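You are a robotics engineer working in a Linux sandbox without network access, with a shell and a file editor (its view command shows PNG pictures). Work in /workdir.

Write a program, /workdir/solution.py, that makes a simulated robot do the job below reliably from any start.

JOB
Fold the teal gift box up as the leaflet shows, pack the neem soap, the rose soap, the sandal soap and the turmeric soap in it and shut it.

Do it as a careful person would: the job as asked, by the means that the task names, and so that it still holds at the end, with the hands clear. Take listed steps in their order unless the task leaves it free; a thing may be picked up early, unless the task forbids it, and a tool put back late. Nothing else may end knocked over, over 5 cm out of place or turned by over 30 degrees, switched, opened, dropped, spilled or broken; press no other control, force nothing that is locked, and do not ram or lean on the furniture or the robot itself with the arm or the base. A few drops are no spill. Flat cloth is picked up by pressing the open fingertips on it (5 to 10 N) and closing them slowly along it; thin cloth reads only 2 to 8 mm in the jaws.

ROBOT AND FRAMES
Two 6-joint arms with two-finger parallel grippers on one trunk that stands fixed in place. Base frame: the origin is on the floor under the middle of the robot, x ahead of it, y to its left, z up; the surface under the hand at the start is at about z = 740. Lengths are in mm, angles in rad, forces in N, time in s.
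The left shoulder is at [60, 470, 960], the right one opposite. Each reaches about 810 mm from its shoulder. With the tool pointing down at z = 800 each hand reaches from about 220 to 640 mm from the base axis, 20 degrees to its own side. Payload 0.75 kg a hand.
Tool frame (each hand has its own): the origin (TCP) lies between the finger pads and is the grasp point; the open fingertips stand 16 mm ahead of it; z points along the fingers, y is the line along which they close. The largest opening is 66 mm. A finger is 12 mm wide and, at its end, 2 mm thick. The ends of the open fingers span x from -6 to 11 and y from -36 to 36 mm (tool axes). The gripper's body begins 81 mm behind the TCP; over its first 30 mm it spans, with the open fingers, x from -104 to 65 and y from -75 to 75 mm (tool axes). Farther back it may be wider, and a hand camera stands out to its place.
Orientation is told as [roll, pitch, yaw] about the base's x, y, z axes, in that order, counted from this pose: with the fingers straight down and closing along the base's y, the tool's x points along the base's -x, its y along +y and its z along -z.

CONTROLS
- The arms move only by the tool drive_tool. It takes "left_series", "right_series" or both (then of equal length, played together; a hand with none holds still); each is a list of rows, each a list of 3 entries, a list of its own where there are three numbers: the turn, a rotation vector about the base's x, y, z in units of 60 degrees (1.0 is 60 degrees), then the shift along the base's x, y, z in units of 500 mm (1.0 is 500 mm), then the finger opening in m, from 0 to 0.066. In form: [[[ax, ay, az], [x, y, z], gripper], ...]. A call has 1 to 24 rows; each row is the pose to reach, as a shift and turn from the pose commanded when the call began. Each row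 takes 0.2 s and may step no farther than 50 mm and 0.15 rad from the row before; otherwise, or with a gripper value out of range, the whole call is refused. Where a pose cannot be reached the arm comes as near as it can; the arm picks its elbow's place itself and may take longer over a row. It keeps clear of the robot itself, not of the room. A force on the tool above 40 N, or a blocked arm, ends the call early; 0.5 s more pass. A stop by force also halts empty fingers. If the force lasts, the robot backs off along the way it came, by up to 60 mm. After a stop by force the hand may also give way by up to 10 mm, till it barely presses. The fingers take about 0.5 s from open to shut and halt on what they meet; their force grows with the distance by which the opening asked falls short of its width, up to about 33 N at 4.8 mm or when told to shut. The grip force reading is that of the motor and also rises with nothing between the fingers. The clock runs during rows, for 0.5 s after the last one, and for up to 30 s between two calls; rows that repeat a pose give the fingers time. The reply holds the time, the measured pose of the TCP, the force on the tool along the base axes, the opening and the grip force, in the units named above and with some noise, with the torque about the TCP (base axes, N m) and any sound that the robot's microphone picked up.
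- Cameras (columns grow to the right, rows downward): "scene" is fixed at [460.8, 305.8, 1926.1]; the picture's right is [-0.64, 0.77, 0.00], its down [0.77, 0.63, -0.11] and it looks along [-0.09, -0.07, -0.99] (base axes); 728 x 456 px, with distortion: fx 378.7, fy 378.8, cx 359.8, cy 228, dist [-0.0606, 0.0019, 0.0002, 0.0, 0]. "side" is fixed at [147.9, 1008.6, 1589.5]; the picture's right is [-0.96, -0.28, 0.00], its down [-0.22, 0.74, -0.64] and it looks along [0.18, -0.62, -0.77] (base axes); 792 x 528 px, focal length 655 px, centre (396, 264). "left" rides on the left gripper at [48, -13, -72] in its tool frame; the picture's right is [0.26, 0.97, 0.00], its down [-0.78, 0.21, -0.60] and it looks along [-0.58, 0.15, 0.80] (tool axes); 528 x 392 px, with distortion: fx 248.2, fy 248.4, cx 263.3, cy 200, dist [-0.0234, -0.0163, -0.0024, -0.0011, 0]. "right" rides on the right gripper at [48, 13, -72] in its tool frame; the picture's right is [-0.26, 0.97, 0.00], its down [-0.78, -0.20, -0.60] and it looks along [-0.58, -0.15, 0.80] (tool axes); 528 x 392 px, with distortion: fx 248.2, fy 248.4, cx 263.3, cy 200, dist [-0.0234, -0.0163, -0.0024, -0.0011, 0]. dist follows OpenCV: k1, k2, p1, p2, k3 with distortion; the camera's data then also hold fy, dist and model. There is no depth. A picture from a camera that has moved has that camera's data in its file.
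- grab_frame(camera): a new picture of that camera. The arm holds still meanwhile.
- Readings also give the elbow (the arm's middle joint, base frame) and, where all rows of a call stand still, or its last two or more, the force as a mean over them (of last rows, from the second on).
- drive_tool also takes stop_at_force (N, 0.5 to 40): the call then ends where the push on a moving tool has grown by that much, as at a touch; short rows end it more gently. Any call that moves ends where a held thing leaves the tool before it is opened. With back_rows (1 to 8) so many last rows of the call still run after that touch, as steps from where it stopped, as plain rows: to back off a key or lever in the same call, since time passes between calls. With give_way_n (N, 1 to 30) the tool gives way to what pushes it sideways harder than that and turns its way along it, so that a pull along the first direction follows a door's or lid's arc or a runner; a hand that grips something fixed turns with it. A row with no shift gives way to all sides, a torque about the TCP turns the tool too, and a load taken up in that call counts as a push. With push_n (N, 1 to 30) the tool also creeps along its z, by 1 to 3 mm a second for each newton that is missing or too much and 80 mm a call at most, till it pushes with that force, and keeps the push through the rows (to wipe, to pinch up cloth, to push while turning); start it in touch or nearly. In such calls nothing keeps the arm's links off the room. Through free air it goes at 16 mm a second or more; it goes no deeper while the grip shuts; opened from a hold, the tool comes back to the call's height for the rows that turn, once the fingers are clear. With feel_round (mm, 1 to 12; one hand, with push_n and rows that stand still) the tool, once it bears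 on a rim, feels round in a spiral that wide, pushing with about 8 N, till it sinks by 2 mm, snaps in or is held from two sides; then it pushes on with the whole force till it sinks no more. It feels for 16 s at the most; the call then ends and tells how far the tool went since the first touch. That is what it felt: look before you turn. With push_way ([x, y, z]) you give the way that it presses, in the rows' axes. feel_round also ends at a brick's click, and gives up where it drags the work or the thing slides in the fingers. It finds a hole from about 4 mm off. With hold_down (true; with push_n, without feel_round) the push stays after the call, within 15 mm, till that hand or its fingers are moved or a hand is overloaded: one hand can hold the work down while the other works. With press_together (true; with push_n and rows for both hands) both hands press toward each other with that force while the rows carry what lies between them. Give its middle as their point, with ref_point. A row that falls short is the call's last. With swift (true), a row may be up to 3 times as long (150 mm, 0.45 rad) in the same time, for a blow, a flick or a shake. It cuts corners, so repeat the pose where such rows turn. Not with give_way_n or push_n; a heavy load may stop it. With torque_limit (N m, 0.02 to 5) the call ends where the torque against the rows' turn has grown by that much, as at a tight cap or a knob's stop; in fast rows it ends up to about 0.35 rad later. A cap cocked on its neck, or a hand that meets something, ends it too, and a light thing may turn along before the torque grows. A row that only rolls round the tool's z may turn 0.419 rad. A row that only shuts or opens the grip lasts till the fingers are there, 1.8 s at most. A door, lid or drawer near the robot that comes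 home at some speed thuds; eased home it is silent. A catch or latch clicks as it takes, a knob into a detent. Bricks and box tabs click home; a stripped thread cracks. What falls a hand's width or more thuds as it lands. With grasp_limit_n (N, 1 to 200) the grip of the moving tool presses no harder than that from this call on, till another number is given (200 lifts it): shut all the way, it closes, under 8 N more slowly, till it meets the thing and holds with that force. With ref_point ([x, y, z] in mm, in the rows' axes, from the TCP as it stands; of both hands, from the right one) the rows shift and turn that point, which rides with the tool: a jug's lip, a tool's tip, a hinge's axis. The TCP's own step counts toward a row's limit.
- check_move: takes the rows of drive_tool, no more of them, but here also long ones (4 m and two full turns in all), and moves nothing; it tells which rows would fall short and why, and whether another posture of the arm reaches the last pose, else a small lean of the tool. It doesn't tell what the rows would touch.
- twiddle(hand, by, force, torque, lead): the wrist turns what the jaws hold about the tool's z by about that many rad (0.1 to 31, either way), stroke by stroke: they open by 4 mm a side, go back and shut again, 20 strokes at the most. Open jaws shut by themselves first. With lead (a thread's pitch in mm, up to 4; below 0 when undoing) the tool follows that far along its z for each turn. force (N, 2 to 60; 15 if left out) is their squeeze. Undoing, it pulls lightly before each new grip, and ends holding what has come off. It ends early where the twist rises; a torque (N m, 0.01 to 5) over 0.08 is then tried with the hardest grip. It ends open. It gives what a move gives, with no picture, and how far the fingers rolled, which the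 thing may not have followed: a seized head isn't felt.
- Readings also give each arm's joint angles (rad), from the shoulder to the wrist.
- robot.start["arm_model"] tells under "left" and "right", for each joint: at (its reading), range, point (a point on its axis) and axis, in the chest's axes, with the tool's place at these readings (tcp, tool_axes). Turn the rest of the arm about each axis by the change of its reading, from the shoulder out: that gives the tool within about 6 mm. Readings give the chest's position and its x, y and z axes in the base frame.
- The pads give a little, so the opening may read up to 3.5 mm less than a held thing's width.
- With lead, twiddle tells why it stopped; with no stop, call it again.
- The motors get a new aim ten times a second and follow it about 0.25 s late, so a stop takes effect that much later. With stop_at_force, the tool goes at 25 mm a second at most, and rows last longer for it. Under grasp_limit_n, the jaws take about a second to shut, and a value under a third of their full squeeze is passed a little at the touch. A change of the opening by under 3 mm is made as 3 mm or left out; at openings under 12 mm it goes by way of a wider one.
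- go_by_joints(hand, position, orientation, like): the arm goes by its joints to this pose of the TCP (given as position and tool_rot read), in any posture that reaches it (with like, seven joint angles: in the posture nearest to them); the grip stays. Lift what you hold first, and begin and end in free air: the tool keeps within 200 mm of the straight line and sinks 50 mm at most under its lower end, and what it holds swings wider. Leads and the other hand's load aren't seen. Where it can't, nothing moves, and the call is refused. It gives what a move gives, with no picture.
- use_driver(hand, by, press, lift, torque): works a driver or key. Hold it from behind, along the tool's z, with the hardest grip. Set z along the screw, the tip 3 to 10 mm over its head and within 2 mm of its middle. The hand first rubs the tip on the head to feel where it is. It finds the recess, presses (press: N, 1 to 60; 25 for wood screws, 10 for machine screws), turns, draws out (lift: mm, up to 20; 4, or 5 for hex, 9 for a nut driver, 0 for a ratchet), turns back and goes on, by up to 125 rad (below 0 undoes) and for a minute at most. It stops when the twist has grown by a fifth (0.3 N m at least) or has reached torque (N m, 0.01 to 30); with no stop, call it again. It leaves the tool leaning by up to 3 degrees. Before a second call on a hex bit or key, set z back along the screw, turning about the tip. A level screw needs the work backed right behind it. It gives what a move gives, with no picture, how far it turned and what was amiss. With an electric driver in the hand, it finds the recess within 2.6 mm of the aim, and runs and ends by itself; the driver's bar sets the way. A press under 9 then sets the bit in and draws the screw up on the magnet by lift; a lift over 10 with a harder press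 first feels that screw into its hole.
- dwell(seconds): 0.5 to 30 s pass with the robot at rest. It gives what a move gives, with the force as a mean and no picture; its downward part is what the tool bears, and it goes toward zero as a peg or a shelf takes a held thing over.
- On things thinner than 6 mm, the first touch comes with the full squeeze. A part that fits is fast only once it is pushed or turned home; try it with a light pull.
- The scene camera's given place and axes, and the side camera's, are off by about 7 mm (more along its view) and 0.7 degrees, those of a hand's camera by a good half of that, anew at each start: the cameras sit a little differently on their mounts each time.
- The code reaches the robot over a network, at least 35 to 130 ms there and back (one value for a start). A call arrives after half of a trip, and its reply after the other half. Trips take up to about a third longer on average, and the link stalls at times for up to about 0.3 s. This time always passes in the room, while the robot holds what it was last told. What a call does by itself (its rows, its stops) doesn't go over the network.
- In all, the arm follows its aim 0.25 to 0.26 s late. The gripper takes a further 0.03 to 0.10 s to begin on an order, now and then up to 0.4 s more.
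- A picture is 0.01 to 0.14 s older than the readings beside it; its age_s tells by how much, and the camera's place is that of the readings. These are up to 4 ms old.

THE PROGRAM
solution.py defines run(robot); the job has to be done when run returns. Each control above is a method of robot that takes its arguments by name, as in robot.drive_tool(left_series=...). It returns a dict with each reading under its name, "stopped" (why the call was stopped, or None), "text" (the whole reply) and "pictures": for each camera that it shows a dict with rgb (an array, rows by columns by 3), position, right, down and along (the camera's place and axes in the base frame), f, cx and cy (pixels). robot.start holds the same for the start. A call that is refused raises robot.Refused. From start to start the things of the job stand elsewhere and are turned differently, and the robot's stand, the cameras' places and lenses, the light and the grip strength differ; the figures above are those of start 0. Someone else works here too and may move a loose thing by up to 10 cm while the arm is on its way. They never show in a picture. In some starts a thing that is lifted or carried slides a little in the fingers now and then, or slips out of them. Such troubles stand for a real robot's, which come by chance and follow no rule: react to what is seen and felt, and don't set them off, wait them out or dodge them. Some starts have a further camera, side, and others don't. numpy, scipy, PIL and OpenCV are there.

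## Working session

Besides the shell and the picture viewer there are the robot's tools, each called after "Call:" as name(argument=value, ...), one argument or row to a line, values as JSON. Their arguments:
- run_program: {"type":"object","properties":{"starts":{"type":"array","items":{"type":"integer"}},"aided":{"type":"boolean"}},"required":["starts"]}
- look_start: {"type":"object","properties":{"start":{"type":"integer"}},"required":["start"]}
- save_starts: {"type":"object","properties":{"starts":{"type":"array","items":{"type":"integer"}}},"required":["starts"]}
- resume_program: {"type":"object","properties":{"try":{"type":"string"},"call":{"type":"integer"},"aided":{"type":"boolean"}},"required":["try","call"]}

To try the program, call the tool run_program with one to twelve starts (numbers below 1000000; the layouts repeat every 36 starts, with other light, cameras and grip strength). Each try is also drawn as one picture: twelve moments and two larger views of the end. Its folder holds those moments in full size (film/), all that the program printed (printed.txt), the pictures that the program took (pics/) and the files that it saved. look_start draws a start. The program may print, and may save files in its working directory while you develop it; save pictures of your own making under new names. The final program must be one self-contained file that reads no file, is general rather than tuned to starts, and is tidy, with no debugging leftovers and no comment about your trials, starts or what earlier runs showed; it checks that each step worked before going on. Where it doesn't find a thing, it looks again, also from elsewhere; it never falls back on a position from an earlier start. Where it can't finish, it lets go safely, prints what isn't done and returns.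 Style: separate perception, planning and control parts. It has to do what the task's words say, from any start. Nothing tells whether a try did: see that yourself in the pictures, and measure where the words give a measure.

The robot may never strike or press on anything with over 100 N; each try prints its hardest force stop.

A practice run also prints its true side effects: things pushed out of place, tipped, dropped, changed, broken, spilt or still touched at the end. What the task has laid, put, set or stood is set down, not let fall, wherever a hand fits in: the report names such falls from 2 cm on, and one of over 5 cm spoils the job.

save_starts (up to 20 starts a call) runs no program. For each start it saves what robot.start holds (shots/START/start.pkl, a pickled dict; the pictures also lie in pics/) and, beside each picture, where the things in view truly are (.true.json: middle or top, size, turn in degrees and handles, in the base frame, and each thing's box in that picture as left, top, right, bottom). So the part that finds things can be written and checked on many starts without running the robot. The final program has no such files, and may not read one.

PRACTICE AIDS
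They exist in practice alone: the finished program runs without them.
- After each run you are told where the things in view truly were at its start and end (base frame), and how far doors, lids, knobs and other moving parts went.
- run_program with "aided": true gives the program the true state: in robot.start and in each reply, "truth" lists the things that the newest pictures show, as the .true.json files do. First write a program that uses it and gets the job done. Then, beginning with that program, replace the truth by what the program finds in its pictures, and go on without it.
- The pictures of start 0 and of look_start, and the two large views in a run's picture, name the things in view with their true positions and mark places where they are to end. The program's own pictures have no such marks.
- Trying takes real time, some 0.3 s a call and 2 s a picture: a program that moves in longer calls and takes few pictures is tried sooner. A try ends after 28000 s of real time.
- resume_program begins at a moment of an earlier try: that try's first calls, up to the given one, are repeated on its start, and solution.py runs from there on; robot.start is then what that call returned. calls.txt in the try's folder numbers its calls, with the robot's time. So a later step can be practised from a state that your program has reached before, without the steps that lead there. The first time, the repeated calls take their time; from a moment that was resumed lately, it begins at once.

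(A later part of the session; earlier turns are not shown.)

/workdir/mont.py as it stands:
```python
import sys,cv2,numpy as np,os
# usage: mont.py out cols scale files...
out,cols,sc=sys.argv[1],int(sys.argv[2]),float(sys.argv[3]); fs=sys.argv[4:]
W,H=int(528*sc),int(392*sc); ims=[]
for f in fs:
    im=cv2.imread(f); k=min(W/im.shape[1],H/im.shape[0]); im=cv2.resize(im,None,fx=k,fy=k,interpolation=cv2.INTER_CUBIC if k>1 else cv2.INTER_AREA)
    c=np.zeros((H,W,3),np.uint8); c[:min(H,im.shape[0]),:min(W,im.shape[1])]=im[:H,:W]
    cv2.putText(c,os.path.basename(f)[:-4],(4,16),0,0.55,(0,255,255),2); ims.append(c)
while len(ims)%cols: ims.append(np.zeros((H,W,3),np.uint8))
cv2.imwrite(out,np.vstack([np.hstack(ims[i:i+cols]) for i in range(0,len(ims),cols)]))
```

View /tmp/m.png

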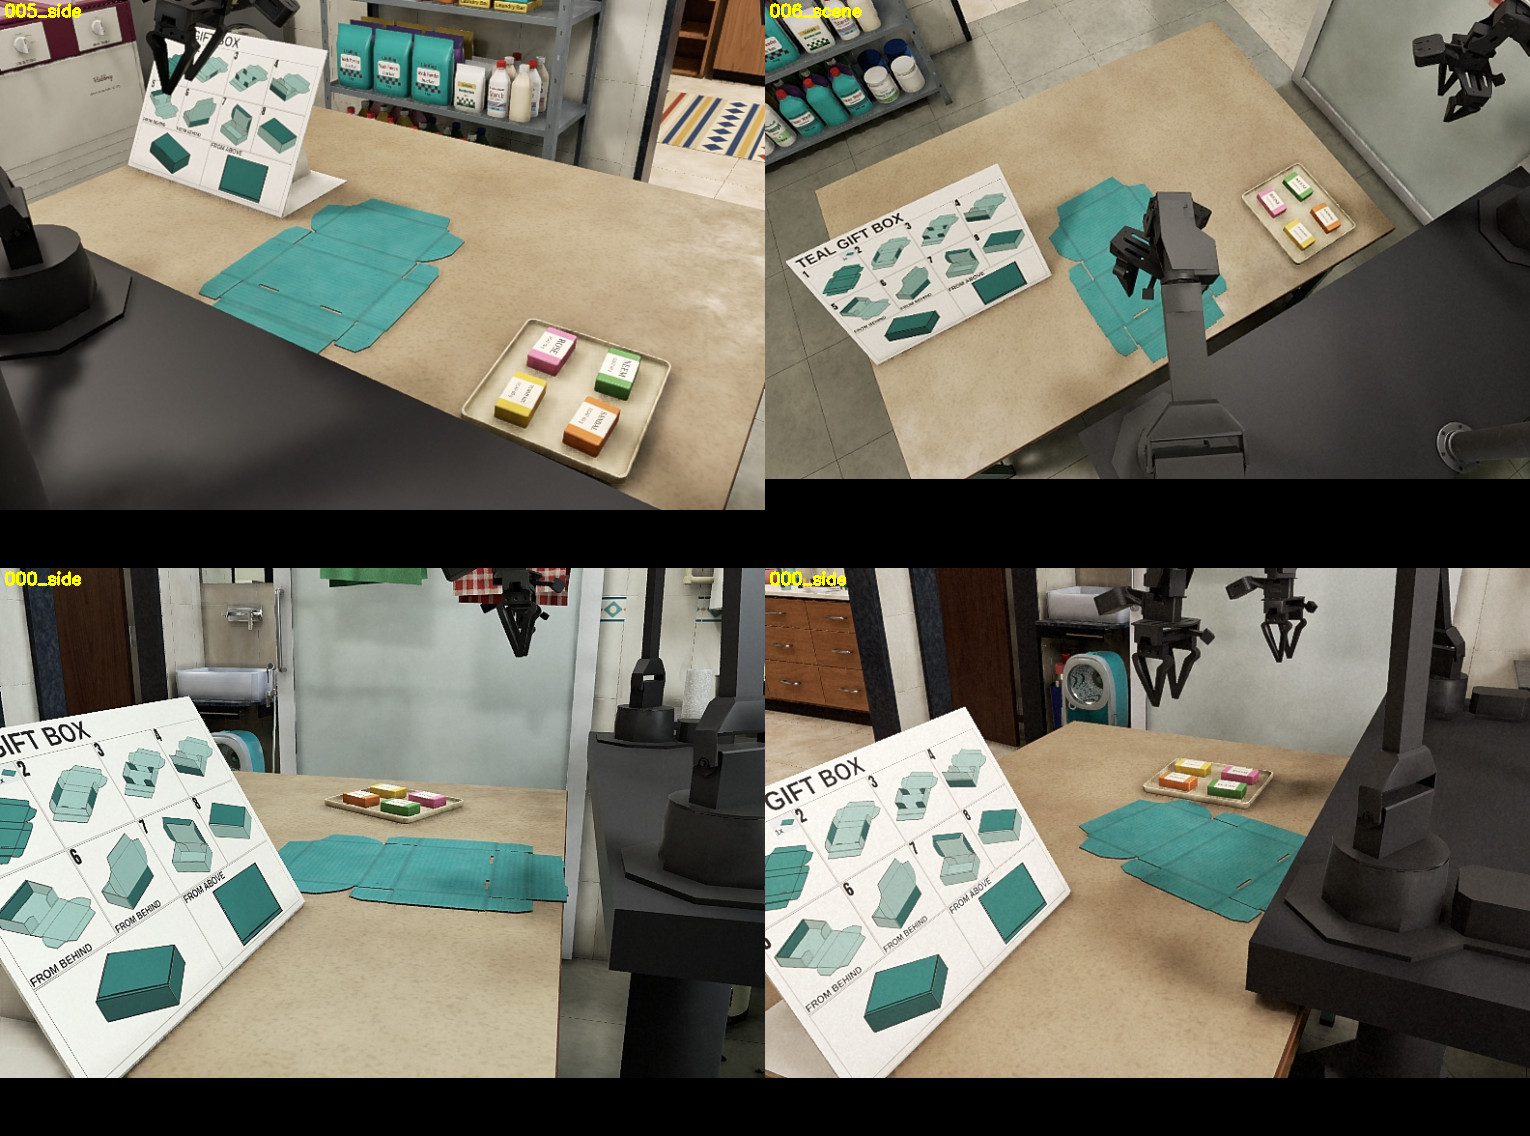

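```bash
cd /workdir; python3 mont.py /tmp/m.png 3 1.0 shots/6/pics/*side.png shots/23/pics/*scene.png shots/3/pics/*scene.png shots/22/pics/*side.png shots/29/pics/*side.png shots/26/pics/*side.png shots/30/pics/*scene.png shots/12/pics/*scene.png shots/13/pics/*scene.png
```

```text
(no output)
```

View /tmp/m.png

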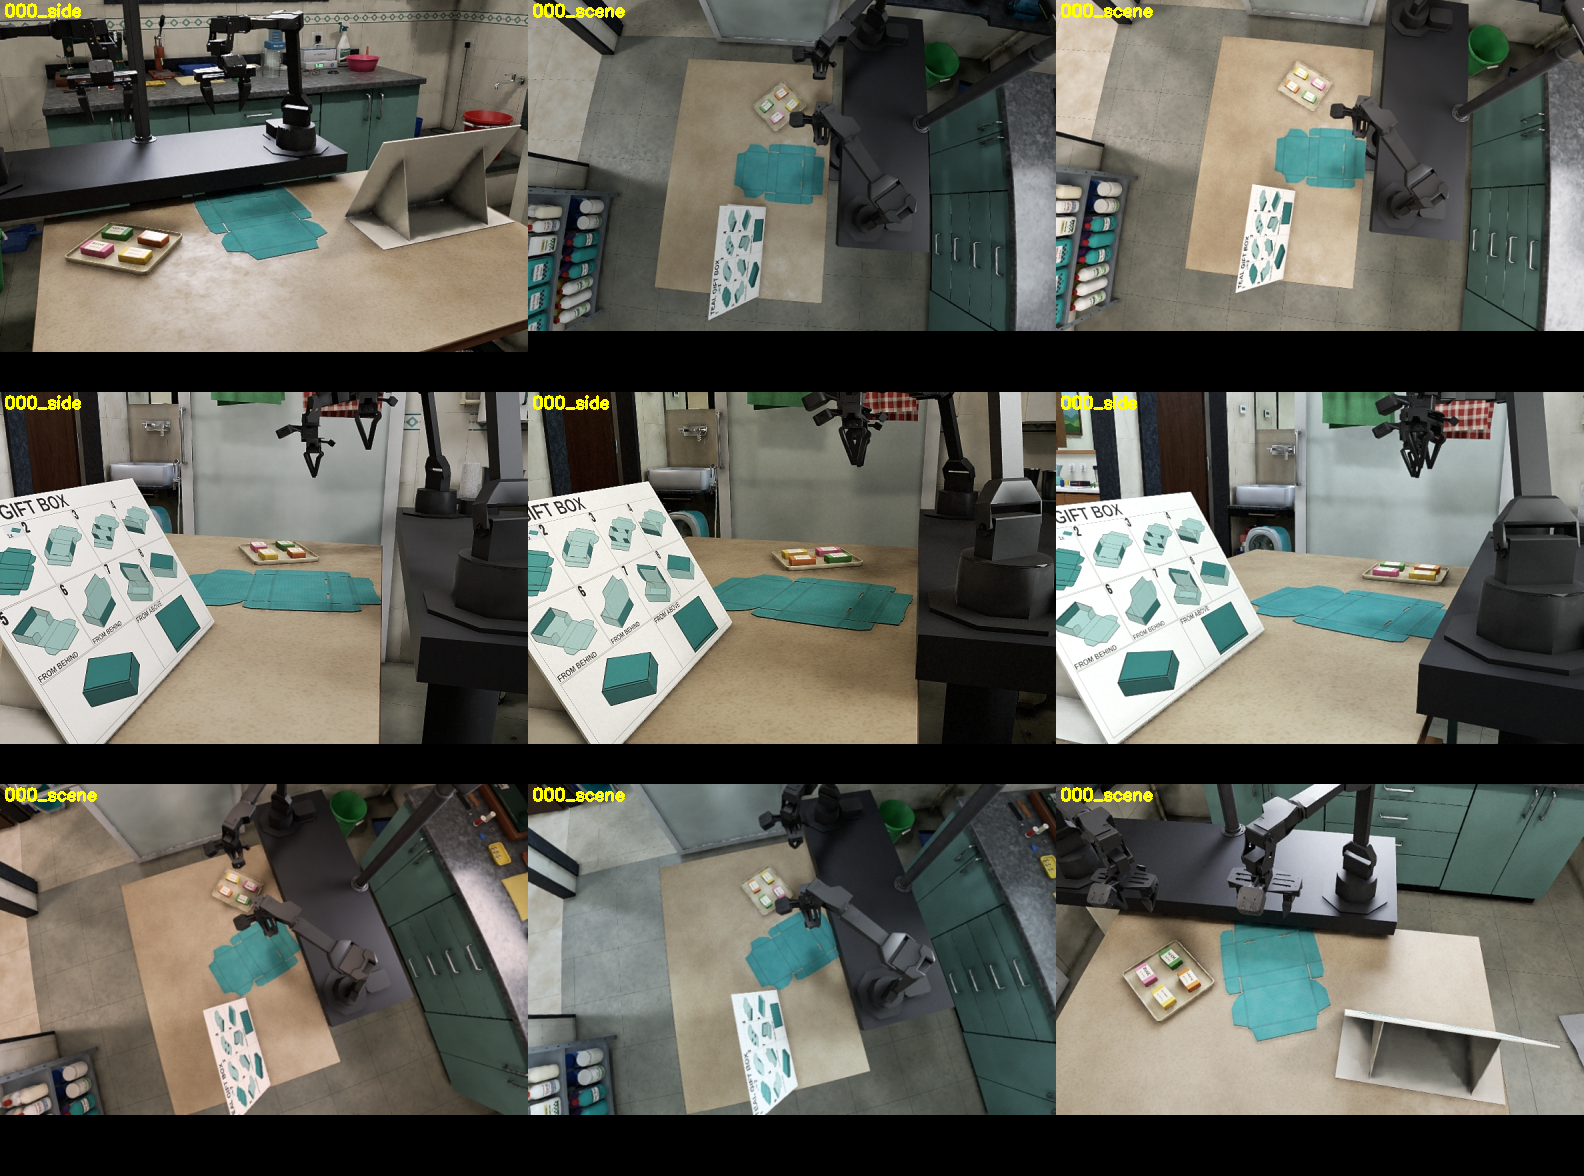

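```bash
cd /workdir && wc -l src/*.py
```

```text
  172 src/a_geometry.py
   72 src/b_box.py
  258 src/c_sight.py
   92 src/c_things.py
   89 src/c_track.py
  388 src/d_plan.py
  196 src/e_control.py
  489 src/f_job.py
   12 src/g_run.py
   69 src/mock.py
    7 src/x_run.py
  130 src/z_dev.py
 1974 total
```

```bash
cd /workdir && cat src/a_geometry.py src/b_box.py
```

```text
"""Fold the teal gift box as the leaflet shows, pack the four soaps in it and shut it.

Parts: geometry, the model of the box, perception, planning, arm control, and the job itself.
Lengths are in mm, forces in N, joint angles in rad, all other angles in degrees.
"""
from collections import namedtuple
from contextlib import suppress

import cv2
import numpy as np
from scipy.spatial.transform import Rotation


class Unfinished(Exception):
    """A step cannot be done."""


# ======================================================================================
# Geometry
# ======================================================================================

X, Y, UP = np.eye(3)
TABLE = 740.0


def vec(*values):
    return np.array(values, float)


def sin(degrees):
    return np.sin(np.radians(degrees))


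def cos(degrees):
    return np.cos(np.radians(degrees))


def unit(v):
    return np.asarray(v, float) / np.linalg.norm(v)


def turn(axis, degrees):
    """Rotation matrix (or matrices) about a unit axis."""
    x, y, z = axis
    cross = np.array([[0, -z, y], [z, 0, -x], [-y, x, 0]])
    angle = np.asarray(degrees, float)[..., None, None]
    return np.eye(3) + sin(angle) * cross + (1 - cos(angle)) * (cross @ cross)


def turn_between(a, b):
    """Rotation vector that takes the axes a to the axes b."""
    return Rotation.from_matrix(b @ a.T).as_rotvec()


def axes(z, y):
    """Tool axes with the fingers along z, closing as nearly along y as they can."""
    z = unit(z)
    y = unit(y - z * (y @ z))
    return np.array([np.cross(y, z), y, z]).T


def place(pose, points):
    """Points of a thing that lies at pose (x, y, yaw; or many such), in the base frame."""
    pose = np.asarray(pose, float)
    origin = np.concatenate([pose[..., :2], np.full(pose.shape[:-1] + (1,), TABLE)], -1)
    if np.ndim(points) == 2:
        origin = origin[..., None, :]
    return origin + np.asarray(points, float) @ np.swapaxes(turn(UP, pose[..., 2]), -1, -2)


def rectangle(length, width, z=0.0):
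    return np.array([[-1, -1, 0], [1, -1, 0], [1, 1, 0], [-1, 1, 0]]) * vec(length, width, 0) / 2 + UP * z


def along_outline(corners, step):
    """Points round a polygon, at most step apart."""
    return np.concatenate([np.linspace(a, b, int(np.linalg.norm(b - a) / step) + 1, endpoint=False)
                           for a, b in zip(corners, np.roll(corners, -1, 0))])


class Way(namedtuple('Way', 'p R gap push', defaults=[np.zeros(3)])):
    """A pose of a hand, its opening, and the force that its fingertips are to exert."""

    def shifted(self, by):
        return Way(self.p + by, self.R, self.gap)

    def backed(self, distance):
        return self.shifted(-self.R[:, 2] * distance)

    def opened(self, gap):
        return self._replace(gap=gap)

    def placed(self, pose):
        R = turn(UP, pose[2])
        return Way(place(pose, self.p), R @ self.R, self.gap, R @ self.push)


TIP = vec(4.5, 0, 16)   # middle of the fingertips' ends in the tool frame
TIP_WIDTH, TIP_THICKNESS, WIDEST = 11.0, 2.5, 66.0


def tips_at(point, R, gap, across=0.0, push=(0, 0, 0), lowest=False):
    """The way with the fingertips' end (so far across the jaws; or its lowest corner) at a point."""
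    corner = -TIP_WIDTH / 2 * np.clip(R[2, 0] / 0.05, -1, 1) if lowest else 0.0
    return Way(point - R @ (TIP + vec(corner, across, 0)), R, gap, vec(*push))


# ---- Kinematics of the arms

SHOULDER = {'left': vec(60, 470, 960), 'right': vec(60, -470, 960)}
JOINT_SIGNS = {'left': vec(-1, 1, 1, -1, 1, -1), 'right': np.ones(6)}
JOINT_LOW = vec(-3.054, -1.815, 0.035, -3.054, -1.833, -3.054)
JOINT_HIGH = vec(3.054, 1.222, 3.107, 3.054, 2.199, 3.054)
UPPER_ARM, UPPER_ARM_BEND, FOREARM, HAND = 305.85, 0.1963, 300.0, 199.7
FINGERS_DOWN = np.diag([-1.0, 1, -1])
FLANGE = np.array([[0, 0, 1.0], [0, 1, 0], [-1, 0, 0]])
PLATFORM_FRONT, PLATFORM_UNDERSIDE, PLATFORM_TOP = 183.0, 785.0, 830.0


def joint(axis, angle):
    return turn(axis, np.degrees(angle))


def chain(side, q):
    """TCP, tool axes, and a point and the direction of each joint's axis."""
    shoulder, waist = SHOULDER[side], joint(UP, q[0])
    elbow = shoulder + waist @ joint(Y, q[1] + UPPER_ARM_BEND) @ UP * UPPER_ARM
    forearm = waist @ joint(Y, q[1] + q[2] - np.pi / 2)
    wrist = elbow + forearm[:, 0] * FOREARM
    rolled = forearm @ joint(X, q[3])
    R = rolled @ joint(Y, q[4]) @ joint(X, q[5]) @ FLANGE
    points = np.array([shoulder, shoulder, elbow, wrist, wrist, wrist])
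    directions = np.array([UP, waist[:, 1], waist[:, 1], forearm[:, 0], rolled[:, 1], R[:, 2]])
    return wrist + R[:, 2] * HAND, R, points, directions


def forward(side, q):
    return chain(side, q)[:2]


def inverse(side, p, R):
    """Joint angles for one pose or many; nan where the arm is too short."""
    wrist = p - R[..., 2] * HAND - SHOULDER[side]
    out, distance = np.hypot(wrist[..., 0], wrist[..., 1]), np.linalg.norm(wrist, axis=-1)
    with np.errstate(invalid='ignore'):
        at_shoulder = np.arccos((UPPER_ARM ** 2 + distance ** 2 - FOREARM ** 2) / (2 * UPPER_ARM * distance))
        at_elbow = np.arccos((UPPER_ARM ** 2 + FOREARM ** 2 - distance ** 2) / (2 * UPPER_ARM * FOREARM))
    q0 = np.arctan2(wrist[..., 1], wrist[..., 0])
    q1 = np.arctan2(out, wrist[..., 2]) - at_shoulder - UPPER_ARM_BEND
    q2 = np.pi - at_elbow + UPPER_ARM_BEND
    M = np.swapaxes(joint(UP, q0) @ joint(Y, q1 + q2 - np.pi / 2), -1, -2) @ R @ FLANGE.T
    return np.stack([q0, q1, q2, np.arctan2(M[..., 1, 0], -M[..., 2, 0]), np.arccos(np.clip(M[..., 0, 0], -1, 1)),
                     np.arctan2(M[..., 0, 1], M[..., 0, 2])], -1)


def joint_margin(q):
    return np.nan_to_num(np.minimum(q - JOINT_LOW, JOINT_HIGH - q).min(-1), nan=-1.0)


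def block(xs, ys, zs):
    return np.array([[x, y, z] for x in xs for y in ys for z in zs], float)


# Rail, two cameras and wrist of a gripper, in its tool frame.
HAND_BLOCKS = [block((-37, 25), (-75, 75), (-103, -72)), block((25, 62), (-28, 28), (-93, -73)),
               block((-114, -37), (-22, 22), (-145, -96)), block((-35, 35), (-40, 40), (-230, -103))]


def hand_points(gap):
    fingers = [block((-half, half), (-gap / 2 - thick, gap / 2 + thick), [z])
               for z, half, thick in ((10, 15, 17), (-20, 17, 21), (-50, 27, 26))]
    return np.concatenate(HAND_BLOCKS + fingers)


# ======================================================================================
# The box: u (x) points from the base to the lid, v (y) to the left, z up from the table
# ======================================================================================

CARD = 2.8
Panel = namedtuple('Panel', 'parent hinge outward outline')   # as it lies in the flat blank


def cut_blank():
    def flat(points):
        return np.array([[u, v, CARD / 2] for u, v in points])

    def both_halves(points):
        return flat(points + [(u, -v) for u, v in reversed(points)])

    def across(parent, u, half):
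        return Panel(parent, vec(u, 0, CARD / 2), X * np.sign(u), both_halves(half))

    panels = {
        'base': Panel(None, None, None, both_halves([(-66.5, 101.5), (66.4, 101.5)])),
        'front wall': across('base', -66.5, [(-66.5, 101.5), (-115.2, 101.5)]),
        'wall top': across('front wall', -115.2, [(-115.2, 99.3), (-121.7, 99.3)]),
        'inner wall': across('wall top', -121.7, [(-121.7, 99.3), (-167, 96.5), (-167, 73), (-170.2, 71),
                                                  (-170.2, 41), (-167, 39)]),
        'back wall': across('base', 66.4, [(66.4, 101.5), (114.4, 101.5)]),
        'lid': across('back wall', 114.4, [(114.4, 97.2), (237.5, 97.2)]),
        'flap': across('lid', 237.5, [(237.5, 92), (276.5, 81)]),
    }
    for name, s in (('left', 1), ('right', -1)):
        def beside(parent, hinge, outward, points):
            return Panel(parent, vec(hinge[0], s * hinge[1], CARD / 2), outward, flat([(u, s * v) for u, v in points]))

        panels[name + ' side'] = beside('base', (0, 101.5), s * Y,
                                        [(-63.5, 101.5), (-63.5, 149.7), (63, 149.7), (63, 101.5)])
        panels[name + ' front ear'] = beside(name + ' side', (-63.5, 126), -X,
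                                             [(-63.5, 104.5), (-122, 104.5), (-122, 138), (-104, 148), (-63.5, 148)])
        panels[name + ' back ear'] = beside(name + ' side', (63, 126), X,
                                            [(63, 104.5), (118, 104.5), (118, 138), (100, 148), (63, 148)])
        panels[name + ' wing'] = beside('lid', (188, 97.2), s * Y, [(120.5, 97.2), (125, 112.5), (140, 126),
                                                                    (163, 137.5), (214, 137.5), (229.5, 97.2)])
    return panels


PANELS = cut_blank()
CREASES = [name for name in PANELS if name != 'base']
SOAP = vec(70, 40, 21)
TRAY, TRAY_FLOOR = vec(190, 220, 14), 4.0


def panel_frames(angles):
    """For each panel, (R, t) that take its points from the flat blank to their folded place."""
    frames = {'base': (np.eye(3), np.zeros(3))}
    for name in CREASES:
        panel = PANELS[name]
        R, t = frames[panel.parent]
        fold = turn(np.cross(panel.outward, UP), angles[name])
        frames[name] = R @ fold, t + R @ (panel.hinge - fold @ panel.hinge)
    return frames


def footprint(angles):
    """Points along the edges of all panels."""
    return np.concatenate([along_outline(PANELS[name].outline, 40) @ R.T + t
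                           for name, (R, t) in panel_frames(angles).items()])


def depth(name):
    """How far a panel reaches from its crease."""
    panel = PANELS[name]
    return 45.3 if name == 'inner wall' else ((panel.outline - panel.hinge) @ panel.outward).max()
```

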